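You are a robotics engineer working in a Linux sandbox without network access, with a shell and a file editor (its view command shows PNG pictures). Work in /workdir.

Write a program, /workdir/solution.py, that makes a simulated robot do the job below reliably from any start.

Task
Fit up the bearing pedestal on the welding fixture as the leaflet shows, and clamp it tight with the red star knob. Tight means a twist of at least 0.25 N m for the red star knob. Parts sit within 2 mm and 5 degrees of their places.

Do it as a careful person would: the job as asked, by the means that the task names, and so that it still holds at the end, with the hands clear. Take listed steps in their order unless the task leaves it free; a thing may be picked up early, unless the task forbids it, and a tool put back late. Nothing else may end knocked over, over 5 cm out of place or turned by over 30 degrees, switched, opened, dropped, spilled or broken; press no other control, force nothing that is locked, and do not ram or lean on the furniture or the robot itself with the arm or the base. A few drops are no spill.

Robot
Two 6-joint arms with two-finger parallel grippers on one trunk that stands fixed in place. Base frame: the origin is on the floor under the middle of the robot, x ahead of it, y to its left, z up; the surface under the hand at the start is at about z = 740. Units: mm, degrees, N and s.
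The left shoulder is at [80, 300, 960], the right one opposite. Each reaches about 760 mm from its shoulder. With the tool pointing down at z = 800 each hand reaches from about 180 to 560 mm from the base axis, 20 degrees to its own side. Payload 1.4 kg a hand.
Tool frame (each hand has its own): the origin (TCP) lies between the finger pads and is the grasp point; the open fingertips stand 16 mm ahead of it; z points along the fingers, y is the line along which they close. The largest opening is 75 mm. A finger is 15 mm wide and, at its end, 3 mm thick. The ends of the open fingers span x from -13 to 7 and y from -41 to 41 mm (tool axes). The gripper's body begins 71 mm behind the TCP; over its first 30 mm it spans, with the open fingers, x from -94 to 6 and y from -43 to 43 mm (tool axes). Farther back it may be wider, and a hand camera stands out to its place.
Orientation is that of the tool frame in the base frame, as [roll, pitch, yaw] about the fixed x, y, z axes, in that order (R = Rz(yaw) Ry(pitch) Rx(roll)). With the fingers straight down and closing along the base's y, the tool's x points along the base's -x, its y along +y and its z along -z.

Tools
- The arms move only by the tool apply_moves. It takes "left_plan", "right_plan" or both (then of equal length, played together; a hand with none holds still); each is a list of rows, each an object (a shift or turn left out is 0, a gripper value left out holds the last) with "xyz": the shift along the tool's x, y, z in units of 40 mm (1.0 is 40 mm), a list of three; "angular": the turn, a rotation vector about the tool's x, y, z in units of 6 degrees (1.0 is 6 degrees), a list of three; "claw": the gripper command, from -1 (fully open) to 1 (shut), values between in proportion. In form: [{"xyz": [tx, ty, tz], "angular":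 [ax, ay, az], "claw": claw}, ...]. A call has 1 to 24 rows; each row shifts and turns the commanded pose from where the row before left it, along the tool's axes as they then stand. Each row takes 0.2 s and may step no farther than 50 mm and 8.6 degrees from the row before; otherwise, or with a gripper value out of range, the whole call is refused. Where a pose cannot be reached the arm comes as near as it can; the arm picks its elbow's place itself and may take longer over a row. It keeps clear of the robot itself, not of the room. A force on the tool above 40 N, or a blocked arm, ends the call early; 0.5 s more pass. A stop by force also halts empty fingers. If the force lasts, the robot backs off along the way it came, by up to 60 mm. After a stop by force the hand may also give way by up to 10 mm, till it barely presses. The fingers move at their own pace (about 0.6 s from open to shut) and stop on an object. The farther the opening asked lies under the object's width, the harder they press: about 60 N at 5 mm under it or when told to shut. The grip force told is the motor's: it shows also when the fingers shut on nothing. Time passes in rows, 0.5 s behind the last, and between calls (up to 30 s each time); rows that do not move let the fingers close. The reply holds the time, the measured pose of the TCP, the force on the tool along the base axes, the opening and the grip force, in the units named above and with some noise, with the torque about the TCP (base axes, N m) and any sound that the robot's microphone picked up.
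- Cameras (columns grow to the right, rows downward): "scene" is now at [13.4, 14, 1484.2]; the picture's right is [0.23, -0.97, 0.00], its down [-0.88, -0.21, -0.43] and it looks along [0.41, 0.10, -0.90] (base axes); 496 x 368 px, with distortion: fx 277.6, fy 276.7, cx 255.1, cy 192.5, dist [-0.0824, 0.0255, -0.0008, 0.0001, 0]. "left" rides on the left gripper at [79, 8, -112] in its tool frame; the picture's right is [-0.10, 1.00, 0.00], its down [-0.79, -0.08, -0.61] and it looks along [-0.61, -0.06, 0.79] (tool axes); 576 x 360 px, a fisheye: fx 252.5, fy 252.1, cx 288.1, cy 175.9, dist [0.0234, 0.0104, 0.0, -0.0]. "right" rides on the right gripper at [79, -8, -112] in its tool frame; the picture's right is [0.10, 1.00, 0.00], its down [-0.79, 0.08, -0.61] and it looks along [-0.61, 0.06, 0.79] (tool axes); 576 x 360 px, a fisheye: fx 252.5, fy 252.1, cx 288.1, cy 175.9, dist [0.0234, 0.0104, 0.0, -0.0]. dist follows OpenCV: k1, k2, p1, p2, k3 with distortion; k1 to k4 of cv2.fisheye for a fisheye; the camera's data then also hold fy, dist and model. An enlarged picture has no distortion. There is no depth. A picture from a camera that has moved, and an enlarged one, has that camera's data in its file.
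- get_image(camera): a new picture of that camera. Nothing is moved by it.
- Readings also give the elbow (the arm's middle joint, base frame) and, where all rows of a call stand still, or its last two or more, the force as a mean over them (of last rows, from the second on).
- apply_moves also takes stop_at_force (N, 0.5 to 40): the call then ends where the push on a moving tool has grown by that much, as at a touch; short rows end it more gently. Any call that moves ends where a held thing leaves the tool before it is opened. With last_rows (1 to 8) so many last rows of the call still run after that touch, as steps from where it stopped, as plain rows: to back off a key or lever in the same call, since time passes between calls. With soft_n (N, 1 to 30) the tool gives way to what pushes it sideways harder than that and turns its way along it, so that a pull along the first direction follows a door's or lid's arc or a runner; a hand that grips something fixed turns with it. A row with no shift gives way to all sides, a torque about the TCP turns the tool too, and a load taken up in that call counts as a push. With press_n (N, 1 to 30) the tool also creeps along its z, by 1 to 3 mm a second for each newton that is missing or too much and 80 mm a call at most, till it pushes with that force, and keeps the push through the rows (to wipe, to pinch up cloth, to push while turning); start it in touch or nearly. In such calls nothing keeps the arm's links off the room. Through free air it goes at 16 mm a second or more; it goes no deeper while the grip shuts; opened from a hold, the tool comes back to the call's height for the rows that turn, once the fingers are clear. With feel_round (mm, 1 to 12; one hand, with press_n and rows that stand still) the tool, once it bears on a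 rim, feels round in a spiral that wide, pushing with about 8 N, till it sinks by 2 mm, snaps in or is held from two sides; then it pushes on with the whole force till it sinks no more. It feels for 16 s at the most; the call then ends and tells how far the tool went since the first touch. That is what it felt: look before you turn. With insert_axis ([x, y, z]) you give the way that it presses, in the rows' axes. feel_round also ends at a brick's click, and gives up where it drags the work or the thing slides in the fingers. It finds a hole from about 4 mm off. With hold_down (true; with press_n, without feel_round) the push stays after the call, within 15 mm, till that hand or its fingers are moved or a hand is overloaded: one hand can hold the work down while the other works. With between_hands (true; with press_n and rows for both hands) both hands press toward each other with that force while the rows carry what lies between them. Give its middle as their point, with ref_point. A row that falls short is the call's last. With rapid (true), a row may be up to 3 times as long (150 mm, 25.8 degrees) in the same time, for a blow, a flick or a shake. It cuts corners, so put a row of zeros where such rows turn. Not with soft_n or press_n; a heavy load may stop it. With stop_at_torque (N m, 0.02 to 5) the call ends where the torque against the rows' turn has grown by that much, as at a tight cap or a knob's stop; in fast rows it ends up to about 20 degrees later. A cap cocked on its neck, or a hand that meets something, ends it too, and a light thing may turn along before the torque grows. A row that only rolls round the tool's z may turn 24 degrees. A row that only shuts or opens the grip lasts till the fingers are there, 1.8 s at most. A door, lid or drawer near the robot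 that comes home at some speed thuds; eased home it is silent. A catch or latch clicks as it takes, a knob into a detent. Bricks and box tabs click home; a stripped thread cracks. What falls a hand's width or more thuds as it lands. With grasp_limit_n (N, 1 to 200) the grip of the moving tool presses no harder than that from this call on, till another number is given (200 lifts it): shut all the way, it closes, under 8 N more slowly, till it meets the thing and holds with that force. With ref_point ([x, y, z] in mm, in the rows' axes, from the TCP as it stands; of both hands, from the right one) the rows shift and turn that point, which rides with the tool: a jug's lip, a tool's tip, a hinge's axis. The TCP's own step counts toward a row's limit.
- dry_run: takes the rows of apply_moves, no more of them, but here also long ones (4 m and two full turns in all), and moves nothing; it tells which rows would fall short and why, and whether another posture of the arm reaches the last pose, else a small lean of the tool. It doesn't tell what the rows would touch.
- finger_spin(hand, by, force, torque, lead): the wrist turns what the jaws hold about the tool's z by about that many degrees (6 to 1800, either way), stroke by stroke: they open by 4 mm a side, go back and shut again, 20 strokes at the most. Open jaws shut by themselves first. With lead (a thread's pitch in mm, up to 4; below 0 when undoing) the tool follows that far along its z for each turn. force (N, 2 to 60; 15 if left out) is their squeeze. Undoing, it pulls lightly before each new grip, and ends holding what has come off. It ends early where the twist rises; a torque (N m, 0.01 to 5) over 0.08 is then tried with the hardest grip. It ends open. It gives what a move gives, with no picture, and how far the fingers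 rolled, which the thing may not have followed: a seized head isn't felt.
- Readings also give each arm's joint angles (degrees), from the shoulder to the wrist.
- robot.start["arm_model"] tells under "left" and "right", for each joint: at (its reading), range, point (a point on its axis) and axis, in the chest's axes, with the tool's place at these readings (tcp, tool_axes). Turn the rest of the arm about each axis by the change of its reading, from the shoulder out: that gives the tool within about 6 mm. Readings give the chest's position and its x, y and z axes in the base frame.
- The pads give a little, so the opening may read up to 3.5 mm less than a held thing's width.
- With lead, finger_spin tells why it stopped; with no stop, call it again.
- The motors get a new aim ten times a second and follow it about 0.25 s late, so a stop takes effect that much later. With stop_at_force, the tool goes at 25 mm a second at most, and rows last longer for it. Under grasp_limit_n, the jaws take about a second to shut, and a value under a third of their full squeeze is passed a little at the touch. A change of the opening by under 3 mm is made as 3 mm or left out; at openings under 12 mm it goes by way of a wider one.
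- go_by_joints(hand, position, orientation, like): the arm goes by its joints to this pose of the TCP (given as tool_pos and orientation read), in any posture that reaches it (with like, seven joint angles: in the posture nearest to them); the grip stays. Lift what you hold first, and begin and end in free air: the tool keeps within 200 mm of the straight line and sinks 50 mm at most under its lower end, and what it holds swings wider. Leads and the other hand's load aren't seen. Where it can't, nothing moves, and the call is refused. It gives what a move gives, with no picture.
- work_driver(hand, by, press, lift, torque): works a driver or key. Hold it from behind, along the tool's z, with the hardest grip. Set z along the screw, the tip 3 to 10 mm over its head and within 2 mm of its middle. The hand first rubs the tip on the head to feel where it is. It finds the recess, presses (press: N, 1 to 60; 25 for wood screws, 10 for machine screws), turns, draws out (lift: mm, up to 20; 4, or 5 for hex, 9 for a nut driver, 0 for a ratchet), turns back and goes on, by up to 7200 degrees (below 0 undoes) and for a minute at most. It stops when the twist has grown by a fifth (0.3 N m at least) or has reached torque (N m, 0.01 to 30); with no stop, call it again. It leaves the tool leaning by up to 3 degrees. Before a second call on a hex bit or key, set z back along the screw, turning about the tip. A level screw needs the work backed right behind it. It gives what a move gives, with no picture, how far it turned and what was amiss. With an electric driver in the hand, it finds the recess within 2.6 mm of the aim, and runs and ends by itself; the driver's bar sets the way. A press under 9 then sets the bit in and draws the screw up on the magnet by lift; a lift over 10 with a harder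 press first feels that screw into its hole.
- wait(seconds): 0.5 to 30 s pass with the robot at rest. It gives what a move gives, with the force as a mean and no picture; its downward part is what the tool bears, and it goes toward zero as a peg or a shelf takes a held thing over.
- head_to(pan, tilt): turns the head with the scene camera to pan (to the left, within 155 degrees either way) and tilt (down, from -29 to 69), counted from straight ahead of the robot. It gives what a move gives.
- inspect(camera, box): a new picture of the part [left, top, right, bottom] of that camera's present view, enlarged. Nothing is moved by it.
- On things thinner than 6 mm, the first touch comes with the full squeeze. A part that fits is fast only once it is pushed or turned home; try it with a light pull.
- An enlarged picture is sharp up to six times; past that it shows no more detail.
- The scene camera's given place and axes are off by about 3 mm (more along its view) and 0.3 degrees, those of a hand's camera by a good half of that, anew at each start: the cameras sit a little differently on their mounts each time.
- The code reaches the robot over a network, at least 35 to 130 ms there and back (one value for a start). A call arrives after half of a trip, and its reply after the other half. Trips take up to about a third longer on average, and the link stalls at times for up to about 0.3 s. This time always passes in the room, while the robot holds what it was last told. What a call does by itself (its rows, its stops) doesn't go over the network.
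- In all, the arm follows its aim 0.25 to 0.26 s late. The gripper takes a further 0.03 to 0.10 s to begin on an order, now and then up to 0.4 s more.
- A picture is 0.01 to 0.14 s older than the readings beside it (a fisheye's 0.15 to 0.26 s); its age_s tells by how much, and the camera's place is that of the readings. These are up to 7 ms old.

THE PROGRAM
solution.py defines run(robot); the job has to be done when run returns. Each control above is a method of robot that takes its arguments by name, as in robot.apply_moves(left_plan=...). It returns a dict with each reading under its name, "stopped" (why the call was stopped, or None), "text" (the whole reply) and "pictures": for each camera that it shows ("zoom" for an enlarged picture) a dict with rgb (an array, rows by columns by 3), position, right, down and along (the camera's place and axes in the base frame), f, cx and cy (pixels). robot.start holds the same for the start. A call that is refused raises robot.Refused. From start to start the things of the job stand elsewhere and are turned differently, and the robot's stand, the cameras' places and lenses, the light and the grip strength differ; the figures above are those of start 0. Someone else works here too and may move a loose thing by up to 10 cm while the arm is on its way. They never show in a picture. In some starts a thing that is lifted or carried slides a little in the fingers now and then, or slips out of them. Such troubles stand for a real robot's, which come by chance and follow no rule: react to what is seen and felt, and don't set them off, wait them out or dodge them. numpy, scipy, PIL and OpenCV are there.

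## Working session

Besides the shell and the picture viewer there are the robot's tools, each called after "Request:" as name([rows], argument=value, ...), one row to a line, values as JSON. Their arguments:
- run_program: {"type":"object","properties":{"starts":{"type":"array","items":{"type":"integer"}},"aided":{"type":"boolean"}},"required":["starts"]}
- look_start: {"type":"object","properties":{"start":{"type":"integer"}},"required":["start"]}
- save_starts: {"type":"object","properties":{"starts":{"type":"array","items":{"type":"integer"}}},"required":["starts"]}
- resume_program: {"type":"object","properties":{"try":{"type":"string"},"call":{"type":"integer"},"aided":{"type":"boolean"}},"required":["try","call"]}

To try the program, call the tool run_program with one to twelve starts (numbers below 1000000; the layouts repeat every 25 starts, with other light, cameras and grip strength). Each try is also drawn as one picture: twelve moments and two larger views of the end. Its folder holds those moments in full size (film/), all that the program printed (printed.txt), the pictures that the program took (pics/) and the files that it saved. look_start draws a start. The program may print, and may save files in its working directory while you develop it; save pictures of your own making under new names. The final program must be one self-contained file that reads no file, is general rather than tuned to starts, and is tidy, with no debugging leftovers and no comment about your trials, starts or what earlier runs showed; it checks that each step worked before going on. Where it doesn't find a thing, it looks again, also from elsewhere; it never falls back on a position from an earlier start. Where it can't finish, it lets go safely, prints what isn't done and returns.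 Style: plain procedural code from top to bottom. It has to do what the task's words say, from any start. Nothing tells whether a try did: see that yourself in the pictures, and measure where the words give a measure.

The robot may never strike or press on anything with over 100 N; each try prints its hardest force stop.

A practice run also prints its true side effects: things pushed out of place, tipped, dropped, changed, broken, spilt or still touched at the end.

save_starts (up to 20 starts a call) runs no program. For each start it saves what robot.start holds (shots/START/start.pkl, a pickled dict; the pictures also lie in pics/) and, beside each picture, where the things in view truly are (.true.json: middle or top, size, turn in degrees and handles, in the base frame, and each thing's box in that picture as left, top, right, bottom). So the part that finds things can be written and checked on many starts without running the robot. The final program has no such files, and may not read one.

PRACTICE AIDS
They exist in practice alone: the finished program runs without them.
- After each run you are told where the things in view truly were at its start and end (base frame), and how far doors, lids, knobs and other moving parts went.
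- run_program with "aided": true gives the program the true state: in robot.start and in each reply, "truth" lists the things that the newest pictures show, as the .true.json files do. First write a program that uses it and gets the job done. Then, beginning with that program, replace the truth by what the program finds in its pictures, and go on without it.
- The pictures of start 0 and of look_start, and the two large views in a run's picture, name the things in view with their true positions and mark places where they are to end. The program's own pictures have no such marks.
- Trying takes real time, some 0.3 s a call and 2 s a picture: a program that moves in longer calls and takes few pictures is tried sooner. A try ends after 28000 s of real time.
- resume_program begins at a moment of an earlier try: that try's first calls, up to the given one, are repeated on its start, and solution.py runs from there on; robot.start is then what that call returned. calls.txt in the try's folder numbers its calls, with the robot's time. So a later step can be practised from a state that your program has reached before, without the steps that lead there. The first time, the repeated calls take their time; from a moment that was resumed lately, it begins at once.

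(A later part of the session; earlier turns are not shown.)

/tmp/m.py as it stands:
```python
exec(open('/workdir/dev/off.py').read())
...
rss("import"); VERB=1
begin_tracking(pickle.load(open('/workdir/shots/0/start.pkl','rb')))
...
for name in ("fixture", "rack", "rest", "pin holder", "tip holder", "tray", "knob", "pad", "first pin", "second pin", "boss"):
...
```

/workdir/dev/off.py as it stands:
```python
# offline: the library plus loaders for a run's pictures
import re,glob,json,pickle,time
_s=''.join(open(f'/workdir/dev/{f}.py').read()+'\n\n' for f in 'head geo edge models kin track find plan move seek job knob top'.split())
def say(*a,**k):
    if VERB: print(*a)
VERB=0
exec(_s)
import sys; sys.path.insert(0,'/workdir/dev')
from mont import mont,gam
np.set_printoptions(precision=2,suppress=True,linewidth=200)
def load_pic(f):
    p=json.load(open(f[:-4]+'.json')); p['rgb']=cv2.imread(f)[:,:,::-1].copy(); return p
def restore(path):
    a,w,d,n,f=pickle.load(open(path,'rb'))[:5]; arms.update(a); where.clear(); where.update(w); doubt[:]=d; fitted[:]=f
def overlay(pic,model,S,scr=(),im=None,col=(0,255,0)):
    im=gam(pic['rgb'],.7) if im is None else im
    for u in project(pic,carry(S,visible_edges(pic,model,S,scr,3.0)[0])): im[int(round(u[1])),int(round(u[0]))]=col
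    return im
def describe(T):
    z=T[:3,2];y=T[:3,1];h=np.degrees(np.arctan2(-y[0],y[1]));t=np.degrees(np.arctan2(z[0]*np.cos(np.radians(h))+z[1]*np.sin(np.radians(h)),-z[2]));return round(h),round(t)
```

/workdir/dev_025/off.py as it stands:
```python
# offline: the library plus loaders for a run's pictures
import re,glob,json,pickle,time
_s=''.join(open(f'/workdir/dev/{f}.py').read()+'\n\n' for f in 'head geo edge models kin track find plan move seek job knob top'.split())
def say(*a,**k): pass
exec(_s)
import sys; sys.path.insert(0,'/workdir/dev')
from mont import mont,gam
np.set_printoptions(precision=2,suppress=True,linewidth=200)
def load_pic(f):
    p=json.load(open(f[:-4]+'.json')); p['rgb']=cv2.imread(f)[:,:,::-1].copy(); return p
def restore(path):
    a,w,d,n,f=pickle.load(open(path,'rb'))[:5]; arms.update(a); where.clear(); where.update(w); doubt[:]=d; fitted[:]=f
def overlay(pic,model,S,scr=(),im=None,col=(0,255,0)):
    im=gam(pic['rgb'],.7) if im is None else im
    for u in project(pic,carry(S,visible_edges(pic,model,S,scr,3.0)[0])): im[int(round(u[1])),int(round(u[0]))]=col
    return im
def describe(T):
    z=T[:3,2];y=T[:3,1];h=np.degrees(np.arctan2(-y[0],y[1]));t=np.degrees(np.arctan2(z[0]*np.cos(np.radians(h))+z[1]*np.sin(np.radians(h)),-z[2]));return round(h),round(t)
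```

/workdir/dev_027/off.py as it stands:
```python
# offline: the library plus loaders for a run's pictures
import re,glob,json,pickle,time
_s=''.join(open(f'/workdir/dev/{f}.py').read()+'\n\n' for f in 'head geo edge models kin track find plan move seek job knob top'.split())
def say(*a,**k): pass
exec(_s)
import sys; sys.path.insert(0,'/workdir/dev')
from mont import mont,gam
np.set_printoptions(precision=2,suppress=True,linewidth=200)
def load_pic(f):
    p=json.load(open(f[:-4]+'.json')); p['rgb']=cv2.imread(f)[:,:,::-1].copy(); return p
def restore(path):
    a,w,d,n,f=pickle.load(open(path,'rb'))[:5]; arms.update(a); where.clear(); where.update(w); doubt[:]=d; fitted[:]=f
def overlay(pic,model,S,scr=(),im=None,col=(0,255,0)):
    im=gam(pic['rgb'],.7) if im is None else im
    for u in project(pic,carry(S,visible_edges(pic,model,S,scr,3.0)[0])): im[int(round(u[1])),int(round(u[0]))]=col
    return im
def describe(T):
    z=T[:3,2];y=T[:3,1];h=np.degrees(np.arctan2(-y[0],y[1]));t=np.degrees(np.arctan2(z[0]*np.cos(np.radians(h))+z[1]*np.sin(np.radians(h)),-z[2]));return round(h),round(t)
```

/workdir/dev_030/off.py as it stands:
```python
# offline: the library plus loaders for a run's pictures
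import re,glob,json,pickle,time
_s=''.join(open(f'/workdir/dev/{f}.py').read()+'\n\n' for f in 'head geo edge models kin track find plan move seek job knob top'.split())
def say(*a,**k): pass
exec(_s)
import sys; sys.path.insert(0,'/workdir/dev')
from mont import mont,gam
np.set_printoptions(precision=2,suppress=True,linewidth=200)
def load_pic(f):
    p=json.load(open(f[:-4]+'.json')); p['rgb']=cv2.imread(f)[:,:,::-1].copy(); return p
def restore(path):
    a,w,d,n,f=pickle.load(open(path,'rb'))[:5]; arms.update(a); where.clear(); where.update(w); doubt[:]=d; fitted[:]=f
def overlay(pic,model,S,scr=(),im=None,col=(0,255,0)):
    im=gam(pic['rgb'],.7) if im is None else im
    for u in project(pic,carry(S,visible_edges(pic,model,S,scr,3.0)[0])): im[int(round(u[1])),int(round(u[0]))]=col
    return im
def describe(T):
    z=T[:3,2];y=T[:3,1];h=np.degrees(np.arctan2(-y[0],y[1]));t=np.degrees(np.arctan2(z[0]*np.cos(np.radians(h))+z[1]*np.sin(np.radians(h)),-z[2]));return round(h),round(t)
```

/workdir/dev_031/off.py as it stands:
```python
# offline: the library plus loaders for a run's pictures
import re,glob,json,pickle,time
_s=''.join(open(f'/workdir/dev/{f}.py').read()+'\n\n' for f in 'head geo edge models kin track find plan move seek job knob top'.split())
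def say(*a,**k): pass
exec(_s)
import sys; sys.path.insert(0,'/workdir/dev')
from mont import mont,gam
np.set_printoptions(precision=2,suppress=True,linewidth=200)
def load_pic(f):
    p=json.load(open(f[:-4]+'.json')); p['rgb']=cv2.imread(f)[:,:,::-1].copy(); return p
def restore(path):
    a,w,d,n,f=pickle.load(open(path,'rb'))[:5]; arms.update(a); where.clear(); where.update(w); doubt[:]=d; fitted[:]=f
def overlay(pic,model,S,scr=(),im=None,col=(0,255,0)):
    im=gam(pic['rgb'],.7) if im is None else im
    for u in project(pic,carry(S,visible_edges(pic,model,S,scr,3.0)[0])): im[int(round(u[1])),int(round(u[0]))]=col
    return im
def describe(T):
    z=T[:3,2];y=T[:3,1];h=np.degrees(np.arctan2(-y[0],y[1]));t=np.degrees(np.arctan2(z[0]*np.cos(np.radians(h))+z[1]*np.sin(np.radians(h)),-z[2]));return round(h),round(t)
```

```bash
cd /workdir/dev; cat knob.py top.py dbg.py
```

```text
# ---------------------------------------------------------------- the knob

# The twist to tighten to, in N m as read: the task's 0.25 with room for the friction in the readings.
TWIST = 0.7


def turn_knob(robot, hand, angle, pace, sink=0.0, **options):
    """Turns the held knob clockwise about the stud."""
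    axis, start = where["fixture"], true_tool(hand, aim_of(hand))
    n = int(np.ceil(angle / pace))
    poses = [raised(axis @ flat_pose(0, 0, 0, -angle * k / n) @ inv(axis) @ start, -sink * k / n) for k in range(1, n + 1)]
    return steer(robot, hand, list(joints_to_reach(hand, np.array(poses))[0]), touching=True, **options)


def knob_height(hand):
    return height_over(place_of("knob"), where["fixture"] @ SEATS["knob"]) + GIVE * arms[hand]["force"][2]


def holds_fast(robot, hand):
    """Tries the knob with a light pull."""
    low = knob_height(hand)
    for _ in range(8):
        steer(robot, hand, line_to(hand, [raised(true_tool(hand, aim_of(hand)), 3)], 3), touching=True)
        say('  pull', round(low, 1), round(knob_height(hand), 1), arms[hand]['force'])
        if knob_height(hand) > low + 5:
            return False
        if arms[hand]["force"][2] < -10:
            break
    return True


def start_knob(robot, plan):
    """Sets the knob on the stud and turns it till the thread has taken."""
    hand, rim = plan["hand"], RIMS["knob"][0]
    for _ in range(5):
        travel(robot, hand, raised(plan["target"], rim + 16) @ inv(where["knob"]))
        target = sight(robot, hand, rim)
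        work_down(robot, hand, where["knob"], target, rim, rim + 4.5)
        target = sight(robot, hand, rim)
        line_up(robot, hand, where["knob"], raised(target, rim + 4), 0.7)
        work_down(robot, hand, where["knob"], target, rim, rim - 6)
        say('  on stud', knob_height(hand), gap(place_of("knob"), target))
        turn_knob(robot, hand, 60, 4, 1.0)
        if holds_fast(robot, hand):
            return
    raise Setback("the knob's thread would not take")


def plan_stroke(hands):
    """The grip on the knob from which one of these hands can turn it farthest and best, and how far that is."""
    options, maps = [g for g in GRIPS["knob"] if g["opening"] > 60], clearance_maps("knob")
    cost = np.array([access(hand, where["knob"] @ ALL_ROUND, options, 0, maps) for hand in hands])
    worst = np.maximum.accumulate([np.roll(cost, k, 1)[:, ::6] for k in range(13)])
    merit = np.minimum(np.arange(13), np.arange(13) / 2 + 3)[:, None, None, None] - worst - [g["cost"] for g in options]
    merit[0] = -np.inf
    if not np.isfinite(merit.max()):
        raise Setback("the knob cannot be turned")
    steps, h, start, k = np.unravel_index(merit.argmax(), merit.shape)
    return dict(options[k], hand=hands[h], tool=ALL_ROUND[6 * start] @ options[k]["tool"], angle=10.0 * steps)


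def tighten(robot, hand):
    """Turns on in small steps. Tells whether the knob holds against a firm twist and lags behind the aim."""
    firm = 0
    for _ in range(12):
        turn_knob(robot, hand, 3, 1)
        lag = gap(true_tool(hand, aim_of(hand)), true_tool(hand))[5]
        say('    twist', arms[hand]['torque'], 'lag', round(lag, 1))
        firm = firm + 1 if arms[hand]["torque"][2] > TWIST and lag > 2.5 else 0
        if firm == 2:
            return True
    return False


def screw_down(robot):
    """Turns the knob, stroke by stroke, till it is tight."""
    plan = plan_stroke(list(SIDE))
    hand = plan["hand"]
    park(robot, OTHER[hand])
    travel(robot, hand, raised(where["knob"] @ plan["tool"], 30), plan["opening"])
    make_out(robot, hand, "knob", UNSETTLED)
    travel(robot, hand, raised(where["knob"] @ plan["tool"], 20))
    line_up(robot, hand, np.eye(4), raised(where["knob"] @ plan["tool"], 20), 3.0)
    for stroke in range(60):
        if stroke % 2 == 0 and not look(robot, hand, {"fixture": None, "knob": spread_of((0.1, 0.1, 1), (0.1, 0.1, 8))})["knob"]:
            raise Setback("the knob does not show on the stud")
        glide(robot, hand, where["knob"] @ plan["tool"])
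        line_up(robot, hand, np.eye(4), where["knob"] @ plan["tool"], 1.5)
        say('  stroke', stroke, hand, 'h', round(misfit("knob")[1], 2), describe(true_tool(hand)), plan['angle'])
        height, before = where["knob"][2, 3], yaw_of(where["knob"])
        take_hold(robot, "knob", plan)
        stopped = turn_knob(robot, hand, plan["angle"], 5, plan["angle"] / 240, stop_at_torque=0.35)
        if stopped and tighten(robot, hand):
            withdraw(robot, hand)
            return
        let_go(robot, hand)
        yaw = yaw_of(where["knob"])
        T = flat_pose(*where["fixture"][:2, 3], height - (before - yaw) % 360 / 240, yaw)
        believe("knob", T, spread_of((0.3, 0.3, 0.5), (0.3, 0.3, 2)))
        plan = plan_stroke([hand])
    raise Setback("the knob would not come tight")
# ---------------------------------------------------------------- the job

STEPS = [*SEATS, "tightening"]
fitted = []


def share_out_pins():
    """Gives each pin the hole that it is easier to take it to."""
    pins, costs = ("first pin", "second pin"), []
    for _ in range(2):
        costs.append(sum(min(best_transfer(pin, GRIPS[pin], clearance_maps(pin))["cost"], 50) for pin in pins))
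        if len(costs) == 1 or costs[0] < costs[1]:
            where[pins[0]], where[pins[1]] = where[pins[1]], where[pins[0]]


def fit(robot, name):
    """Takes a part to its place, or a step nearer to it. Tells whether it is in its place."""
    if name == "tightening":
        screw_down(robot)
        say('SEATED?', name, misfit("knob"))
        return True
    for missing in [part for part in SEATS if part not in where]:
        seek(robot, missing)
    if seated(name):
        return True
    plan = plan_transfer(name)
    if not np.isfinite(plan["cost"]):
        forget(name)
        raise Setback(f"the {name} cannot be reached")
    say('PLAN', name, plan['hand'], describe(where[name] @ plan['tool']), describe(plan['target'] @ plan['tool']), round(plan['cost'], 1), plan['width'], plan['opening'], plan['direct'], where[name][:3, 3], round(lean_of(where[name])), round(lean_of(plan['target'])))
    pick(robot, name, plan)
    if not plan["direct"]:
        put_down(robot, plan["hand"], plan["target"])
    elif name == "knob":
        start_knob(robot, plan)
        withdraw(robot, plan["hand"])
    else:
        put_in(robot, name, plan)
    say('SEATED?', name, misfit(name), (inv(where["fixture"] @ SEATS[name]) @ where[name])[:3, 3])
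    return seated(name)


def note_slips(robot):
    """Forgets a part that has left the fingers, and grows less sure of what it may have fallen on."""
    take_in(robot.wait(seconds=2))
    for name in [arm["holds"] for arm in arms.values() if arm["holds"] and arm["opening"] < EMPTY]:
        print(f"The {name} has slipped out of the fingers.")
        forget(name)
        for other in where:
            if other not in ("fixture", *fitted) and norm(where[other][:2, 3] - last_seen[name][:2]) < 160:
                doubt[SLOT[other], SLOT[other]] += roundly(other, shoved(other))


def free_hands(robot):
    """After a setback: sets down what is still held, and lifts the hands clear."""
    for _ in range(5):
        try:
            note_slips(robot)
            for hand, arm in arms.items():
                if seated(arm["holds"]):
                    withdraw(robot, hand)
                elif arm["holds"]:
                    put_down(robot, hand, resting_place(hand))
                elif not arm["parked"]:
                    set_opening(robot, hand, min(arm["opening"] + 4, 75))
                    glide(robot, hand, raised(true_tool(hand), LIFT), 6)
            return
        except Setback as setback:
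            print(f"Trying again: {setback}.")
    raise Impasse("the hands cannot be freed")


def assemble(robot):
    rounds = dict.fromkeys(STEPS, 0)
    while True:
        unsteady = ["knob"] if "first web" in fitted else SIDE_PLATES
        fitted[:] = [name for name in fitted if name not in unsteady or seated(name)]
        name = next((name for name in STEPS if name not in fitted), None)
        if name is None:
            return
        rounds[name] += 1
        if rounds[name] > 12:
            raise Impasse(f"nothing has worked for the {name}")
        try:
            if fit(robot, name):
                fitted.append(name)
        except Setback as setback:
            print(f"Trying again: {setback}.")
            free_hands(robot)


def stand_down(robot):
    """Lowers what is still held onto whatever is under it, lets go, and takes both hands out of the way."""
    for hand, arm in arms.items():
        try:
            if arm["holds"]:
                work_down(robot, hand, np.eye(4), raised(true_tool(hand), -300), 0, 0)
                let_go(robot, hand)
            park(robot, hand)
        except Setback as setback:
            print(f"Left standing: {setback}.")


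def run(robot):
    begin_tracking(robot.start)
    try:
        find_everything(robot)
        for hand in SIDE:
            calibrate(robot, hand)
            park(robot, hand)
        if "first pin" in where and "second pin" in where:
            share_out_pins()
        assemble(robot)
    except (Setback, Impasse, robot.Refused) as trouble:
        print(f"Giving up: {trouble}.")
    stand_down(robot)
    left = [name for name in STEPS if name not in fitted]
    print(f"Not done: {', '.join(left)}." if left else "The pedestal is fitted up and clamped.")

# ================= development only
import pickle, time
np.set_printoptions(precision=2, suppress=True, linewidth=200)
D = dict(n=0, log=[], t=0, calls=0, verbose=1, shots=[])
def describe(T):
    z=T[:3,2];y=T[:3,1];h=np.degrees(np.arctan2(-y[0],y[1]));t=np.degrees(np.arctan2(z[0]*np.cos(np.radians(h))+z[1]*np.sin(np.radians(h)),-z[2]));return round(h),round(t)
def say(*a, hush=False):
    if not hush: print(f"[{D['calls']}]", *a)
class Spy:
    def __init__(s, robot): s.r = robot; s.start = robot.start; s.Refused = robot.Refused
    def __getattr__(s, k):
        def call(**kw):
            r = getattr(s.r, k)(**kw); D['calls'] += k != 'dry_run'; D['last'] = r
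            if k not in ('get_image', 'inspect'): D.setdefault('trace', []).append((D['calls'], k, kw, {a: b for a, b in r.items() if a not in ('pictures', 'truth')}))
            if r.get('stopped'): say('STOP', r['stopped'])
            if k not in ('get_image', 'inspect', 'dry_run'):
                D['moved'] = r
                for w in ('thud', 'click', 'crack', 'sound', 'heard'):
                    if w in r['text']: say('SOUND', [l for l in r['text'].split('\n') if w in l]); break
            return r
        return call
_observe = observe
def observe(hand, name, pics, upset=None, least=0.5):
    if len(pics) > 1:
        D['log'].append(dict(call=D['calls'], hand=hand, name=name, upset=upset, where=dict(where), doubt=doubt.astype(np.float32),
            arms={h: {k: (v.copy() if hasattr(v, 'copy') else v) for k, v in a.items() if k != 'lens'} for h, a in arms.items()},
            pic=(pics[0]['position'], pics[0]['f'], pics[0]['cx'])))
    found = _observe(hand, name, pics, upset, least)
    if found is None: say('  hidden', name, hush=len(pics) < 2)
    if len(pics) > 1:
        pic, eye = pics[0], true_camera(hand); S = inv(eye) @ place_of(name)
        if 'dbg' not in pic: pic['dbg'] = (255 * (pic['rgb'] / 255.) ** .7).astype(np.uint8); pic['no'] = D['calls']
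        for u in project(pic, carry(S, visible_edges(pic, MODEL[name], S, screens_for(name, eye), 4.0)[0])):
            pic['dbg'][int(round(u[1])), int(round(u[0]))] = (0, 255, 0) if found else (255, 0, 0)
        cv2.imwrite(f"v{pic['no']:04d}.jpg", pic['dbg'][::-1, ::-1, ::-1], [1, 92])
    return found
def checkpoint(tag, extra=None):
    pickle.dump((arms, where, doubt, D['calls'], list(fitted)), open(f'cp_{D["calls"]}.pkl', 'wb')); say('CHECKPOINT', tag, 't', round(D['moved']['t']), 'real', round(time.time() - D['t0']))
def restore(path):
    a, w, d, D['calls'], f = pickle.load(open(path, 'rb')); arms.update(a); where.update(w); doubt[:] = d; fitted[:] = f
D['t0'] = time.time()
_fit = fit
def fit(robot, name):
    if 'moved' in D: checkpoint(name)
    D['fails'] = D.get('fails', 0) + 1
    if D['fails'] > len(fitted) + 7 + D.get('spare', 0): raise SystemError('too many')
    return _fit(robot, name)
_survey = survey
def survey(robot, pan=0):
    pic, eye = _survey(robot, pan); pickle.dump((pic, eye, dict(where)), open(f'survey_{D["calls"]}.pkl', 'wb')); return pic, eye
_run = run
def run(robot):
    robot = Spy(robot)
    try:
        if RESUME:
            restore(RESUME); assemble(robot)
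            stand_down(robot)
        else: _run(robot)
    except SystemError as e: print('ABORT', e)
    finally: pickle.dump(D['log'], open('looks.pkl', 'wb')); pickle.dump(D.get('trace'), open('trace.pkl', 'wb'))
    print('.' * 3000, 'END', D['calls'], 'real', round(time.time() - D['t0']), 'fitted', len(fitted))
RESUME = None
```

```bash
sleep 30; cat /tmp/t1.txt; ps aux | grep python | head; cat /tmp/v.py; cat /tmp/m.py; cat /workdir/dev/ev.sh /workdir/dev/show.sh; free -m
```

```text
1 [472.41 -12.5 ] 8 fp:r0,0/1w24>>0 fp:l30,30/1 
2 [518.23 -10.43] 31 knob:r35,35/6w46>>0 knob:r35,35/2 
3 [466.46  -9.72] 1 
4 [473.08 -62.92] 6 pad:l30,30/12w40>>0 pad:r20,20/1 
5 [ 477.65 -262.89] 1 
6 [564.97 -53.59] 23 fp:l55,55/9 fw:r35,35/9 sw:r35,35/7 tp:l30,30/6w32>>0 tp:r50,50/17 
7 [521.1  -14.86] 9 fp:l-20,-20/5 tp:l30,30/6w32>>0 tp:l45,45/5 
8 [519.99  37.9 ] 1 
9 [ 525.87 -112.84] 15 fp:l40,40/10 tp:l35,35/6w32>>0 tp:r40,40/5 
10 [521.75 -58.28] 1 tp:l45,45/6 
11 [ 469.51 -112.64] 1 sp:r30,30/6 
12 [ 470.48 -261.99] 1 tp:r-20,-20/5 
agent    10017  0.0  0.0   4320  2636 ?        S    08:55   0:00 grep python
# plan recoveries for random fallen poses
__name__='x';exec(open('/tmp/t.py').read())
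rng=np.random.default_rng(int(sys.argv[1]))
for trial in range(int(sys.argv[2])):
    i=int(rng.integers(1,25));setup(i);n=str(rng.choice(sys.argv[3].split(',')))
    if n not in where: continue
    origin=where.pop(n)
    for m in SEATS:
        if m==n: break
        where[m]=where['fixture']@SEATS[m]
    att=ATTITUDES[n][int(rng.integers(len(ATTITUDES[n])>1,len(ATTITUDES[n])))];g=cv2.erode(height_map(),np.ones((3,3)))
    while True:
        L=flat_pose(0,0,0,rng.uniform(0,360))@centred(MODEL[n],att)
        p=settled(carry(L,edge_points(MODEL[n],3)),(origin[:2,3]+rng.normal(size=2)*45)[None],g,2)
        if len(p) and p[0,2]<780 and p[0,0]>where['fixture'][0,3]-280: break
    where[n]=pose(p[0])@L;t0=time.time();s=f"{i} {p[0].round()} t{lean_of(L):.0f} y{yaw_of(L):.0f} "
    print(s,route(n),round(time.time()-t0),flush=True)
exec(open('/workdir/dev/off.py').read())
import resource
def rss(tag):
    print(tag,'now',round(cur),'peak',resource.getrusage(resource.RUSAGE_SELF).ru_maxrss//1024,'t',round(time.process_time()-t0,1),flush=True)
t0=time.process_time()
rss("import"); VERB=1
begin_tracking(pickle.load(open('/workdir/shots/0/start.pkl','rb')))
pic,eye,_=pickle.load(open('/workdir/runs/032_start18/survey_10.pkl','rb')); print(pic['rgb'].shape)
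for name in ("fixture", "rack", "rest", "pin holder", "tip holder", "tray", "knob", "pad", "first pin", "second pin", "boss"):
    note(name,pic,eye); rss(name)
print({k:(np.array(v).nbytes>>20) for k,v in pic.items() if k not in('f','cx','cy')})
del pic; rss('freed')
for n in ('first pin','foot plate','knob'):
    plan_transfer(n); rss('plan '+n)
where['knob']=flat_pose(*where['knob'][:2,3],TABLE)@centred(KNOB,ATTITUDES['knob'][1])
plan_transfer('knob'); rss('plan fallen knob')
where['foot plate']=flat_pose(330,0,TABLE)
plan_transfer('foot plate'); rss('plan fallen foot')
#!/bin/bash
# events per start of a run
for d in /workdir/runs/$1_start*; do echo "=== ${d##*/}"; grep -E 'Trying|Giving|STOP|SOUND|ABORT|slipped|Traceback|Error|Not done|FOUND|EXAMINE' $d/printed.txt | grep -v 'torque against' | cut -c1-${2:-130} | uniq; done
show () 
{ 
    echo "=== $1";
    awk -v a=$2 -v b=$3 '{ if (match($0,/^\[[0-9]+\]/)) n=substr($0,2,RLENGTH-2)+0; if (n>=a && n<=b) print }' runs/$1/printed.txt | grep -v '^\.\.\.' | cut -c1-${4:-150}
}
               total        used        free      shared  buff/cache   available
Mem:            3984         336        3396          13         489        3647
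Swap:              0           0           0
```

```bash
cd /workdir; OMP_NUM_THREADS=1 timeout 500 python3 /tmp/m.py 2>&1 | grep -v '^\[' | tail -22
```

```text
pin holder now 274 peak 273 t 16.7
spot tip holder [1.06, 1.03, 0.91] [376.34 334.4  739.59  -0.15]
tip holder now 274 peak 273 t 17.5
spot tray [0.74, 0.71, 0.71] [533.25 344.8  739.71  89.98]
tray now 274 peak 273 t 18.8
spot knob [0.89, 0.79, 0.47] [336.21  90.06 739.86  18.01]
knob now 274 peak 274 t 19.7
spot pad [1.04, 0.34, 0.26] [ 239.21 -220.96  739.85    0.07]
pad now 274 peak 274 t 19.9
spot first pin [1.04, 0.37, 0.14] [ 303.43 -185.55  739.9    -0.16]
first pin now 274 peak 274 t 20.0
spot second pin [0.96, 0.37, 0.22] [ 382.41 -246.05  740.1    -0.  ]
second pin now 274 peak 274 t 20.2
spot boss [1.0, 0.54, 0.37] [333.35 245.07 740.05   0.05]
boss now 274 peak 274 t 20.4
{'rgb': 3, 'hues': 12, 'tones': 12, 'sharp maps': 8, ('maps', 3): 8, ('maps', 6): 8, ('maps', 2): 8, ('maps', 1): 8, ('maps', 5): 8}
freed now 250 peak 274 t 20.4
plan first pin now 250 peak 274 t 20.6
plan foot plate now 250 peak 274 t 20.7
plan knob now 250 peak 274 t 20.8
plan fallen knob now 250 peak 274 t 20.9
plan fallen foot now 250 peak 274 t 21.1
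```

Request:
run_program(starts=[18,29,12,2,6,4,54,9,17,22])

```text
start 18: the program ran to its end; ended at 1615 s after 956 calls; force stops 0; side effects: none; picture: runs/033_start18/film.png
truly, at the start (base frame, mm): locating pin middle [385.0, -243.0, 762.0], turned -7.0 degrees; locating pin middle [305.0, -182.0, 762.0], turned 23.0 degrees; foot plate middle [491.0, 140.0, 763.0], turned -89.0 degrees; top plate middle [587.0, 142.0, 763.0], turned -89.0 degrees; side plate middle [483.0, -386.0, 774.0], turned -81.0 degrees; cross web middle [392.0, -400.0, 769.0], turned -81.0 degrees; side plate middle [528.0, -380.0, 774.0], turned -81.0 degrees; cross web middle [437.0, -393.0, 769.0], turned -81.0 degrees; turned boss middle [336.0, 250.0, 751.0], turned 152.0 degrees; copper clamp pad middle [241.0, -218.0, 745.0], turned -117.0 degrees; red star knob middle [338.0, 94.0, 753.0], turned -42.0 degrees; new tip middle [380.0, 340.0, 767.0], turned -90.0 degrees; tip holder middle [380.0, 340.0, 747.0], turned -90.0 degrees; pin holder middle [315.0, -355.0, 751.0], turned -90.0 degrees; plate holder middle [460.0, -390.0, 749.0], turned -81.0 degrees; burnt tip middle [380.0, 490.0, 869.0], turned -90.0 degrees
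truly, at the end (base frame, mm): locating pin middle [470.0, -60.0, 781.0], turned 3.0 degrees; foot plate middle [470.0, -110.0, 789.0], turned -90.0 degrees; top plate middle [471.0, -109.0, 843.0], turned -91.0 degrees; side plate middle [452.0, -109.0, 816.0], turned -91.0 degrees; cross web middle [470.0, -137.0, 816.0], turned -1.0 degrees; side plate middle [488.0, -110.0, 816.0], turned -91.0 degrees; cross web middle [471.0, -83.0, 816.0], turned -1.0 degrees; turned boss middle [470.0, -110.0, 851.0], turned 116.0 degrees; copper clamp pad middle [470.0, -110.0, 867.0], turned -18.0 degrees; red star knob middle [470.0, -110.0, 885.0], turned -103.0 degrees; rusty flat bar middle [65.0, -842.0, 826.0], turned -88.0 degrees; rusty flat bar middle [137.0, -839.0, 826.0], turned -88.0 degrees; rusty flat bar middle [-7.0, -841.0, 826.0], turned -86.0 degrees; rusty flat bar middle [207.0, -841.0, 826.0], turned -93.0 degrees; gas nozzle middle [380.0, 490.0, 856.0], turned -90.0 degrees; pin holder middle [315.0, -355.0, 751.0], turned -90.0 degrees
............................................................................................................................................................................................................................................................................................................................................................................................................................................................................................................................................................................................................................................................................................................................................................................................................................................................................................................................................................................................................................................................................................................................................................................................................................................................................................................................................................................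........................................................................................................................................................................................................................................................................................................................................................................................................................................................................................................................................................................................................................................................................................................................................................................................................................................................................................................................................................................................................................................................................................................................................................................................... END 956 real 1733 fitted 12

start 29: the program ran to its end; ended at 1337 s after 816 calls; force stops 0; side effects: none; picture: runs/033_start29/film.png
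truly, at the start (base frame, mm): locating pin middle [364.0, -178.0, 762.0], turned 43.0 degrees; locating pin middle [567.0, -224.0, 762.0], turned 8.0 degrees; foot plate middle [420.0, 220.0, 763.0], turned -72.0 degrees; top plate middle [512.0, 249.0, 763.0], turned -72.0 degrees; side plate middle [511.0, -352.0, 774.0], turned -110.0 degrees; cross web middle [425.0, -320.0, 769.0], turned -110.0 degrees; side plate middle [555.0, -368.0, 774.0], turned -110.0 degrees; cross web middle [468.0, -336.0, 769.0], turned -110.0 degrees; turned boss middle [588.0, 93.0, 751.0], turned -40.0 degrees; copper clamp pad middle [568.0, 8.0, 745.0], turned -159.0 degrees; red star knob middle [255.0, 175.0, 753.0], turned -66.0 degrees; new tip middle [380.0, 390.0, 767.0], turned -90.0 degrees; pin holder middle [315.0, -305.0, 751.0], turned -90.0 degrees; tip holder middle [380.0, 390.0, 747.0], turned -90.0 degrees; plate rest middle [466.0, 234.0, 750.0], turned -72.0 degrees; plate holder middle [490.0, -344.0, 749.0], turned -110.0 degrees
truly, at the end (base frame, mm): locating pin middle [470.0, -10.0, 781.0], turned 81.0 degrees; foot plate middle [470.0, -59.0, 789.0], turned -90.0 degrees; top plate middle [471.0, -59.0, 843.0], turned -91.0 degrees; side plate middle [452.0, -59.0, 816.0], turned -90.0 degrees; cross web middle [470.0, -86.0, 816.0], turned 0.0 degrees; side plate middle [488.0, -59.0, 816.0], turned -90.0 degrees; cross web middle [471.0, -32.0, 816.0], turned 0.0 degrees; turned boss middle [471.0, -59.0, 851.0], turned -60.0 degrees; copper clamp pad middle [471.0, -60.0, 867.0], turned 30.0 degrees; red star knob middle [470.0, -60.0, 885.0], turned -173.0 degrees; rusty flat bar middle [65.0, -792.0, 826.0], turned -88.0 degrees; rusty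 flat bar middle [137.0, -789.0, 826.0], turned -88.0 degrees; rusty flat bar middle [-7.0, -791.0, 826.0], turned -86.0 degrees; rusty flat bar middle [207.0, -791.0, 826.0], turned -93.0 degrees; gas nozzle middle [380.0, 540.0, 856.0], turned -90.0 degrees; dull steel handle middle [127.0, -1052.0, 870.0], turned -73.0 degrees
....................................................................................................................................................................................................................................................................................................................................................................................................................................................................................................................................................................................................................................................................................................................................................................................................................................................................................................................................................................................................................................................................................................................................................................................................................................................................................................................................................................................................................................................................................................................................................................................................................................................................................................................................................................................................................................................................................................................................................................................................................................................................................................................................................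................................................................................................................................................................................................................................................................................................................................................................................................................... END 816 real 1384 fitted 12

start 12: the program ran to its end; ended at 1360 s after 796 calls; force stops 0; side effects: none; picture: runs/033_start12/film.png
truly, at the start (base frame, mm): locating pin middle [326.0, -183.0, 762.0], turned 125.0 degrees; locating pin middle [335.0, -387.0, 762.0], turned -13.0 degrees; foot plate middle [458.0, -56.0, 763.0], turned -90.0 degrees; top plate middle [554.0, -57.0, 763.0], turned -90.0 degrees; side plate middle [517.0, -484.0, 774.0], turned -54.0 degrees; cross web middle [442.0, -539.0, 769.0], turned -54.0 degrees; side plate middle [554.0, -457.0, 774.0], turned -54.0 degrees; cross web middle [479.0, -511.0, 769.0], turned -54.0 degrees; turned boss middle [334.0, -289.0, 751.0], turned 140.0 degrees; copper clamp pad middle [334.0, -76.0, 745.0], turned 117.0 degrees; red star knob middle [580.0, -180.0, 753.0], turned 120.0 degrees; burnt tip middle [380.0, 340.0, 869.0], turned -90.0 degrees; gas nozzle middle [380.0, 340.0, 856.0], turned -90.0 degrees; new tip middle [380.0, 190.0, 767.0], turned -90.0 degrees; tip holder middle [380.0, 190.0, 747.0], turned -90.0 degrees; pin holder middle [315.0, -505.0, 751.0], turned -90.0 degrees
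truly, at the end (base frame, mm): locating pin middle [470.0, -210.0, 781.0], turned -174.0 degrees; locating pin middle [470.0, -310.0, 781.0], turned -52.0 degrees; foot plate middle [470.0, -260.0, 789.0], turned -90.0 degrees; top plate middle [470.0, -260.0, 843.0], turned -90.0 degrees; side plate middle [451.0, -260.0, 816.0], turned -90.0 degrees; cross web middle [469.0, -288.0, 816.0], turned 0.0 degrees; side plate middle [487.0, -260.0, 816.0], turned -90.0 degrees; cross web middle [469.0, -234.0, 816.0], turned 0.0 degrees; turned boss middle [469.0, -260.0, 851.0], turned -149.0 degrees; copper clamp pad middle [470.0, -259.0, 867.0], turned 87.0 degrees; red star knob middle [470.0, -260.0, 885.0], turned 118.0 degrees; pin holder middle [315.0, -505.0, 751.0], turned -90.0 degrees; rusty flat bar middle [65.0, -992.0, 826.0], turned -88.0 degrees; rusty flat bar middle [137.0, -989.0, 826.0], turned -88.0 degrees; rusty flat bar middle [-7.0, -991.0, 826.0], turned -86.0 degrees; rusty flat bar middle [207.0, -991.0, 826.0], turned -93.0 degrees
.......................................................................................................................................................................................................................................................................................................................................................................................................................................................................................................................................................................................................................................................................................................................................................................................................................................................................................................................................................................................................................................................................................................................................................................................................................................................................................................................................................................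................................................................................................................................................................................................................................................................................................................................................................................................................................................................................................................................................................................................................................................................................................................................................................................................................................................................................................................................................................................................................................................................................................................................................................................................ END 796 real 1379 fitted 12

start 2: the program ran to its end; ended at 1566 s after 934 calls; force stops 0; side effects: none; picture: runs/033_start2/film.png
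truly, at the start (base frame, mm): locating pin middle [348.0, -413.0, 762.0], turned 132.0 degrees; locating pin middle [337.0, -106.0, 762.0], turned 115.0 degrees; foot plate middle [453.0, 272.0, 763.0], turned -70.0 degrees; top plate middle [544.0, 305.0, 763.0], turned -70.0 degrees; side plate middle [544.0, -271.0, 774.0], turned -96.0 degrees; cross web middle [452.0, -261.0, 769.0], turned -96.0 degrees; side plate middle [590.0, -276.0, 774.0], turned -96.0 degrees; cross web middle [498.0, -266.0, 769.0], turned -96.0 degrees; turned boss middle [308.0, 248.0, 751.0], turned -155.0 degrees; copper clamp pad middle [622.0, 113.0, 745.0], turned 56.0 degrees; red star knob middle [627.0, -83.0, 753.0], turned 52.0 degrees; pin holder middle [365.0, -255.0, 751.0], turned -90.0 degrees; plate rest middle [499.0, 288.0, 750.0], turned -70.0 degrees; plate holder middle [521.0, -268.0, 749.0], turned -96.0 degrees; new tip middle [430.0, 440.0, 767.0], turned -90.0 degrees; tip holder middle [430.0, 440.0, 747.0], turned -90.0 degrees
truly, at the end (base frame, mm): locating pin middle [520.0, 40.0, 781.0], turned 96.0 degrees; foot plate middle [520.0, -9.0, 789.0], turned -90.0 degrees; top plate middle [521.0, -9.0, 843.0], turned -90.0 degrees; side plate middle [502.0, -9.0, 816.0], turned -90.0 degrees; cross web middle [520.0, -36.0, 816.0], turned -1.0 degrees; side plate middle [538.0, -9.0, 816.0], turned -90.0 degrees; cross web middle [521.0, 17.0, 816.0], turned -1.0 degrees; turned boss middle [521.0, -9.0, 851.0], turned 114.0 degrees; copper clamp pad middle [520.0, -11.0, 867.0], turned 16.0 degrees; red star knob middle [520.0, -10.0, 885.0], turned 17.0 degrees; rusty flat bar middle [115.0, -742.0, 826.0], turned -88.0 degrees; rusty flat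 bar middle [43.0, -741.0, 826.0], turned -86.0 degrees; rusty flat bar middle [187.0, -739.0, 826.0], turned -88.0 degrees; rusty flat bar middle [257.0, -741.0, 826.0], turned -93.0 degrees; gas nozzle middle [430.0, 590.0, 856.0], turned -90.0 degrees; dull steel handle middle [177.0, -1002.0, 870.0], turned -73.0 degrees
.........................................................................................................................................................................................................................................................................................................................................................................................................................................................................................................................................................................................................................................................................................................................................................................................................................................................................................................................................................................................................................................................................................................................................................................................................................................................................................................................................................................................................................................................................................................................................................................................................................................................................................................................................................................................................................................................................................................................................................................................................................................................................................................................................................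.............................................................................................................................................................................................................................................................................................................................................................................................................. END 934 real 1567 fitted 12

start 6: the program ran to its end; ended at 1666 s after 1007 calls; force stops 0; side effects: none; picture: runs/033_start6/film.png
truly, at the start (base frame, mm): locating pin middle [468.0, 48.0, 762.0], turned 55.0 degrees; locating pin middle [487.0, -398.0, 762.0], turned -125.0 degrees; foot plate middle [562.0, 246.0, 763.0], turned -127.0 degrees; top plate middle [639.0, 188.0, 763.0], turned -127.0 degrees; side plate middle [573.0, -295.0, 774.0], turned -87.0 degrees; cross web middle [481.0, -300.0, 769.0], turned -87.0 degrees; side plate middle [618.0, -293.0, 774.0], turned -87.0 degrees; cross web middle [527.0, -298.0, 769.0], turned -87.0 degrees; turned boss middle [366.0, 27.0, 751.0], turned 106.0 degrees; copper clamp pad middle [412.0, -192.0, 745.0], turned -76.0 degrees; red star knob middle [415.0, 123.0, 753.0], turned -89.0 degrees; pin holder middle [415.0, -305.0, 751.0], turned -90.0 degrees; new tip middle [480.0, 390.0, 767.0], turned -90.0 degrees; tip holder middle [480.0, 390.0, 747.0], turned -90.0 degrees; plate holder middle [550.0, -297.0, 749.0], turned -87.0 degrees; gas nozzle middle [480.0, 540.0, 856.0], turned -90.0 degrees
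truly, at the end (base frame, mm): locating pin middle [570.0, -10.0, 781.0], turned 33.0 degrees; locating pin middle [570.0, -110.0, 781.0], turned -75.0 degrees; foot plate middle [570.0, -59.0, 789.0], turned 90.0 degrees; top plate middle [570.0, -59.0, 843.0], turned -90.0 degrees; side plate middle [552.0, -59.0, 816.0], turned -90.0 degrees; cross web middle [570.0, -86.0, 816.0], turned -1.0 degrees; side plate middle [588.0, -59.0, 816.0], turned -90.0 degrees; cross web middle [571.0, -32.0, 816.0], turned 0.0 degrees; turned boss middle [570.0, -60.0, 851.0], turned 55.0 degrees; copper clamp pad middle [571.0, -60.0, 867.0], turned -7.0 degrees; red star knob middle [570.0, -60.0, 885.0], turned -102.0 degrees; rusty flat bar middle [93.0, -791.0, 826.0], turned -86.0 degrees; rusty flat bar middle [165.0, -792.0, 826.0], turned -88.0 degrees; rusty flat bar middle [237.0, -789.0, 826.0], turned -88.0 degrees; rusty flat bar middle [307.0, -791.0, 826.0], turned -93.0 degrees; gas nozzle middle [480.0, 540.0, 856.0], turned -90.0 degrees
....................................................................................................................................................................................................................................................................................................................................................................................................................................................................................................................................................................................................................................................................................................................................................................................................................................................................................................................................................................................................................................................................................................................................................................................................................................................................................................................................................................................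.................................................................................................................................................................................................................................................................................................................................................................................................................................................................................................................................................................................................................................................................................................................................................................................................................................................................................................................................................................................................................................................................................................................................................................................. END 1007 real 1678 fitted 12

start 4: the program ran to its end; ended at 1692 s after 954 calls; force stops 0; side effects: none; picture: runs/033_start4/film.png
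truly, at the start (base frame, mm): locating pin middle [364.0, -178.0, 762.0], turned 43.0 degrees; locating pin middle [567.0, -224.0, 762.0], turned 8.0 degrees; foot plate middle [420.0, 220.0, 763.0], turned -72.0 degrees; top plate middle [512.0, 249.0, 763.0], turned -72.0 degrees; side plate middle [511.0, -352.0, 774.0], turned -110.0 degrees; cross web middle [425.0, -320.0, 769.0], turned -110.0 degrees; side plate middle [555.0, -368.0, 774.0], turned -110.0 degrees; cross web middle [468.0, -336.0, 769.0], turned -110.0 degrees; turned boss middle [588.0, 93.0, 751.0], turned -40.0 degrees; copper clamp pad middle [568.0, 8.0, 745.0], turned -159.0 degrees; red star knob middle [255.0, 175.0, 753.0], turned -66.0 degrees; new tip middle [380.0, 390.0, 767.0], turned -90.0 degrees; pin holder middle [315.0, -305.0, 751.0], turned -90.0 degrees; tip holder middle [380.0, 390.0, 747.0], turned -90.0 degrees; plate rest middle [466.0, 234.0, 750.0], turned -72.0 degrees; plate holder middle [490.0, -344.0, 749.0], turned -110.0 degrees
truly, at the end (base frame, mm): locating pin middle [470.0, -10.0, 781.0], turned 77.0 degrees; foot plate middle [470.0, -60.0, 789.0], turned -90.0 degrees; top plate middle [471.0, -60.0, 843.0], turned -90.0 degrees; side plate middle [452.0, -60.0, 816.0], turned -90.0 degrees; cross web middle [471.0, -88.0, 816.0], turned 0.0 degrees; side plate middle [488.0, -60.0, 816.0], turned -90.0 degrees; cross web middle [471.0, -34.0, 816.0], turned 0.0 degrees; turned boss middle [471.0, -60.0, 851.0], turned -56.0 degrees; copper clamp pad middle [470.0, -61.0, 867.0], turned 30.0 degrees; red star knob middle [470.0, -60.0, 885.0], turned -172.0 degrees; rusty flat bar middle [65.0, -792.0, 826.0], turned -88.0 degrees; rusty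 flat bar middle [137.0, -789.0, 826.0], turned -88.0 degrees; rusty flat bar middle [-7.0, -791.0, 826.0], turned -86.0 degrees; rusty flat bar middle [207.0, -791.0, 826.0], turned -93.0 degrees; gas nozzle middle [380.0, 540.0, 856.0], turned -90.0 degrees; dull steel handle middle [127.0, -1052.0, 870.0], turned -73.0 degrees
....................................................................................................................................................................................................................................................................................................................................................................................................................................................................................................................................................................................................................................................................................................................................................................................................................................................................................................................................................................................................................................................................................................................................................................................................................................................................................................................................................................................................................................................................................................................................................................................................................................................................................................................................................................................................................................................................................................................................................................................................................................................................................................................................................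................................................................................................................................................................................................................................................................................................................................................................................................................... END 954 real 1747 fitted 12

start 54: the program ran to its end; ended at 1394 s after 846 calls; force stops 0; side effects: none; picture: runs/033_start54/film.png
truly, at the start (base frame, mm): locating pin middle [364.0, -178.0, 762.0], turned 43.0 degrees; locating pin middle [567.0, -224.0, 762.0], turned 8.0 degrees; foot plate middle [420.0, 220.0, 763.0], turned -72.0 degrees; top plate middle [512.0, 249.0, 763.0], turned -72.0 degrees; side plate middle [511.0, -352.0, 774.0], turned -110.0 degrees; cross web middle [425.0, -320.0, 769.0], turned -110.0 degrees; side plate middle [555.0, -368.0, 774.0], turned -110.0 degrees; cross web middle [468.0, -336.0, 769.0], turned -110.0 degrees; turned boss middle [588.0, 93.0, 751.0], turned -40.0 degrees; copper clamp pad middle [568.0, 8.0, 745.0], turned -159.0 degrees; red star knob middle [255.0, 175.0, 753.0], turned -66.0 degrees; new tip middle [380.0, 390.0, 767.0], turned -90.0 degrees; pin holder middle [315.0, -305.0, 751.0], turned -90.0 degrees; tip holder middle [380.0, 390.0, 747.0], turned -90.0 degrees; plate rest middle [466.0, 234.0, 750.0], turned -72.0 degrees; plate holder middle [490.0, -344.0, 749.0], turned -110.0 degrees
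truly, at the end (base frame, mm): locating pin middle [470.0, -9.0, 781.0], turned 78.0 degrees; foot plate middle [470.0, -59.0, 789.0], turned -90.0 degrees; top plate middle [470.0, -59.0, 843.0], turned -90.0 degrees; side plate middle [452.0, -59.0, 816.0], turned -90.0 degrees; cross web middle [470.0, -86.0, 816.0], turned 0.0 degrees; side plate middle [488.0, -59.0, 816.0], turned -90.0 degrees; cross web middle [470.0, -32.0, 816.0], turned 0.0 degrees; turned boss middle [470.0, -59.0, 851.0], turned -59.0 degrees; copper clamp pad middle [470.0, -61.0, 867.0], turned 31.0 degrees; red star knob middle [470.0, -60.0, 885.0], turned -169.0 degrees; rusty flat bar middle [65.0, -792.0, 826.0], turned -88.0 degrees; rusty flat bar middle [137.0, -789.0, 826.0], turned -88.0 degrees; rusty flat bar middle [-7.0, -791.0, 826.0], turned -86.0 degrees; rusty flat bar middle [207.0, -791.0, 826.0], turned -93.0 degrees; gas nozzle middle [380.0, 540.0, 856.0], turned -90.0 degrees; new tip middle [380.0, 390.0, 767.0], turned -90.0 degrees
...........................................................................................................................................................................................................................................................................................................................................................................................................................................................................................................................................................................................................................................................................................................................................................................................................................................................................................................................................................................................................................................................................................................................................................................................................................................................................................................................................................................................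............................................................................................................................................................................................................................................................................................................................................................................................................................................................................................................................................................................................................................................................................................................................................................................................................................................................................................................................................................................................................................................................................................................................................................................ END 846 real 1437 fitted 12

start 9: the program ran to its end; ended at 1606 s after 916 calls; force stops 0; side effects: none; picture: runs/033_start9/film.png
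truly, at the start (base frame, mm): locating pin middle [266.0, -118.0, 762.0], turned -16.0 degrees; locating pin middle [662.0, -327.0, 762.0], turned 95.0 degrees; foot plate middle [555.0, 177.0, 763.0], turned -92.0 degrees; top plate middle [651.0, 174.0, 763.0], turned -92.0 degrees; side plate middle [527.0, -347.0, 774.0], turned -80.0 degrees; cross web middle [436.0, -362.0, 769.0], turned -80.0 degrees; side plate middle [572.0, -339.0, 774.0], turned -80.0 degrees; cross web middle [482.0, -355.0, 769.0], turned -80.0 degrees; turned boss middle [410.0, -53.0, 751.0], turned 145.0 degrees; copper clamp pad middle [383.0, -153.0, 745.0], turned -86.0 degrees; red star knob middle [318.0, 88.0, 753.0], turned -80.0 degrees; new tip middle [430.0, 340.0, 767.0], turned -90.0 degrees; tip holder middle [430.0, 340.0, 747.0], turned -90.0 degrees; pin holder middle [365.0, -355.0, 751.0], turned -90.0 degrees; plate holder middle [504.0, -351.0, 749.0], turned -80.0 degrees; burnt tip middle [430.0, 490.0, 869.0], turned -90.0 degrees
truly, at the end (base frame, mm): locating pin middle [520.0, -60.0, 781.0], turned -146.0 degrees; foot plate middle [520.0, -110.0, 789.0], turned -90.0 degrees; top plate middle [521.0, -110.0, 843.0], turned -90.0 degrees; side plate middle [503.0, -110.0, 816.0], turned -90.0 degrees; cross web middle [521.0, -137.0, 816.0], turned 0.0 degrees; side plate middle [539.0, -110.0, 816.0], turned -90.0 degrees; cross web middle [521.0, -83.0, 816.0], turned 0.0 degrees; turned boss middle [521.0, -110.0, 851.0], turned 155.0 degrees; copper clamp pad middle [521.0, -110.0, 867.0], turned -146.0 degrees; red star knob middle [520.0, -110.0, 885.0], turned -175.0 degrees; rusty flat bar middle [115.0, -842.0, 826.0], turned -88.0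 degrees; rusty flat bar middle [43.0, -841.0, 826.0], turned -86.0 degrees; rusty flat bar middle [187.0, -839.0, 826.0], turned -88.0 degrees; rusty flat bar middle [257.0, -841.0, 826.0], turned -93.0 degrees; gas nozzle middle [430.0, 490.0, 856.0], turned -90.0 degrees
.............................................................................................................................................................................................................................................................................................................................................................................................................................................................................................................................................................................................................................................................................................................................................................................................................................................................................................................................................................................................................................................................................................................................................................................................................................................................................................................................................................................................................................................................................................................................................................................................................................................................................................................................................................................................................................................................................................................................................................................................................................................................................................................................................................................................................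.......................................................................................................................................................................................................................................................................................................................................................... END 916 real 1631 fitted 12

start 17: the program ran to its end; ended at 1452 s after 797 calls; force stops 0; side effects: none; picture: runs/033_start17/film.png
truly, at the start (base frame, mm): locating pin middle [400.0, -263.0, 762.0], turned -55.0 degrees; locating pin middle [294.0, -105.0, 762.0], turned 152.0 degrees; foot plate middle [504.0, 97.0, 763.0], turned -58.0 degrees; top plate middle [585.0, 148.0, 763.0], turned -58.0 degrees; side plate middle [604.0, -345.0, 774.0], turned -93.0 degrees; cross web middle [512.0, -340.0, 769.0], turned -93.0 degrees; side plate middle [650.0, -348.0, 774.0], turned -93.0 degrees; cross web middle [558.0, -343.0, 769.0], turned -93.0 degrees; turned boss middle [547.0, 245.0, 751.0], turned 174.0 degrees; copper clamp pad middle [367.0, 42.0, 745.0], turned 61.0 degrees; red star knob middle [299.0, 130.0, 753.0], turned 39.0 degrees; new tip middle [430.0, 340.0, 767.0], turned -90.0 degrees; tip holder middle [430.0, 340.0, 747.0], turned -90.0 degrees; burnt tip middle [430.0, 490.0, 869.0], turned -90.0 degrees; gas nozzle middle [430.0, 490.0, 856.0], turned -90.0 degrees; scrap tray middle [590.0, 350.0, 754.0], turned -90.0 degrees
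truly, at the end (base frame, mm): locating pin middle [520.0, -60.0, 781.0], turned 65.0 degrees; foot plate middle [520.0, -110.0, 789.0], turned -90.0 degrees; top plate middle [521.0, -111.0, 843.0], turned -91.0 degrees; side plate middle [502.0, -110.0, 816.0], turned -91.0 degrees; cross web middle [520.0, -138.0, 816.0], turned 0.0 degrees; side plate middle [538.0, -110.0, 816.0], turned -91.0 degrees; cross web middle [521.0, -84.0, 816.0], turned 0.0 degrees; turned boss middle [520.0, -111.0, 851.0], turned 113.0 degrees; copper clamp pad middle [520.0, -110.0, 867.0], turned 31.0 degrees; red star knob middle [520.0, -110.0, 885.0], turned -60.0 degrees; rusty flat bar middle [115.0, -842.0, 826.0], turned -88.0 degrees; rusty flat bar middle [43.0, -841.0, 826.0], turned -86.0 degrees; rusty flat bar middle [187.0, -839.0, 826.0], turned -88.0 degrees; rusty flat bar middle [257.0, -841.0, 826.0], turned -93.0 degrees; gas nozzle middle [430.0, 490.0, 856.0], turned -90.0 degrees
..............................................................................................................................................................................................................................................................................................................................................................................................................................................................................................................................................................................................................................................................................................................................................................................................................................................................................................................................................................................................................................................................................................................................................................................................................................................................................................................................................................................................................................................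......................................................................................................................................................................................................................................................................................................................................................................................................................................................................................................................................................................................................................................................................................................................................................................................................................................................................................................................................................................................................................................................................................................................... END 797 real 1469 fitted 12

start 22: the program ran to its end; ended at 1296 s after 774 calls; force stops 0; side effects: none; picture: runs/033_start22/film.png
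truly, at the start (base frame, mm): locating pin middle [294.0, -269.0, 762.0], turned -61.0 degrees; locating pin middle [319.0, -108.0, 762.0], turned -115.0 degrees; foot plate middle [531.0, 131.0, 763.0], turned -113.0 degrees; top plate middle [619.0, 93.0, 763.0], turned -113.0 degrees; side plate middle [572.0, -346.0, 774.0], turned -89.0 degrees; cross web middle [480.0, -347.0, 769.0], turned -89.0 degrees; side plate middle [618.0, -345.0, 774.0], turned -89.0 degrees; cross web middle [526.0, -346.0, 769.0], turned -89.0 degrees; turned boss middle [310.0, 253.0, 751.0], turned 54.0 degrees; copper clamp pad middle [416.0, 212.0, 745.0], turned -8.0 degrees; red star knob middle [401.0, -1.0, 753.0], turned 172.0 degrees; new tip middle [430.0, 340.0, 767.0], turned -90.0 degrees; tip holder middle [430.0, 340.0, 747.0], turned -90.0 degrees; pin holder middle [365.0, -355.0, 751.0], turned -90.0 degrees; burnt tip middle [430.0, 490.0, 869.0], turned -90.0 degrees; gas nozzle middle [430.0, 490.0, 856.0], turned -90.0 degrees
truly, at the end (base frame, mm): locating pin middle [520.0, -60.0, 781.0], turned -71.0 degrees; foot plate middle [520.0, -110.0, 789.0], turned -90.0 degrees; top plate middle [521.0, -110.0, 843.0], turned -91.0 degrees; side plate middle [503.0, -110.0, 816.0], turned -90.0 degrees; cross web middle [521.0, -137.0, 816.0], turned 0.0 degrees; side plate middle [539.0, -110.0, 816.0], turned -90.0 degrees; cross web middle [521.0, -83.0, 816.0], turned 0.0 degrees; turned boss middle [521.0, -110.0, 851.0], turned 4.0 degrees; copper clamp pad middle [520.0, -110.0, 867.0], turned -49.0 degrees; red star knob middle [520.0, -110.0, 885.0], turned -173.0 degrees; rusty flat bar middle [115.0, -842.0, 826.0], turned -88.0 degrees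; rusty flat bar middle [43.0, -841.0, 826.0], turned -86.0 degrees; rusty flat bar middle [187.0, -839.0, 826.0], turned -88.0 degrees; rusty flat bar middle [257.0, -841.0, 826.0], turned -93.0 degrees; gas nozzle middle [430.0, 490.0, 856.0], turned -90.0 degrees
.....................................................................................................................................................................................................................................................................................................................................................................................................................................................................................................................................................................................................................................................................................................................................................................................................................................................................................................................................................................................................................................................................................................................................................................................................................................................................................................................................................................................................................................................................................................................................................................................................................................................................................................................................................................................................................................................................................................................................................................................................................................................................................................................................................................................................................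.................................................................................................................................................................................................................................................................................................................................................. END 774 real 1369 fitted 12
```

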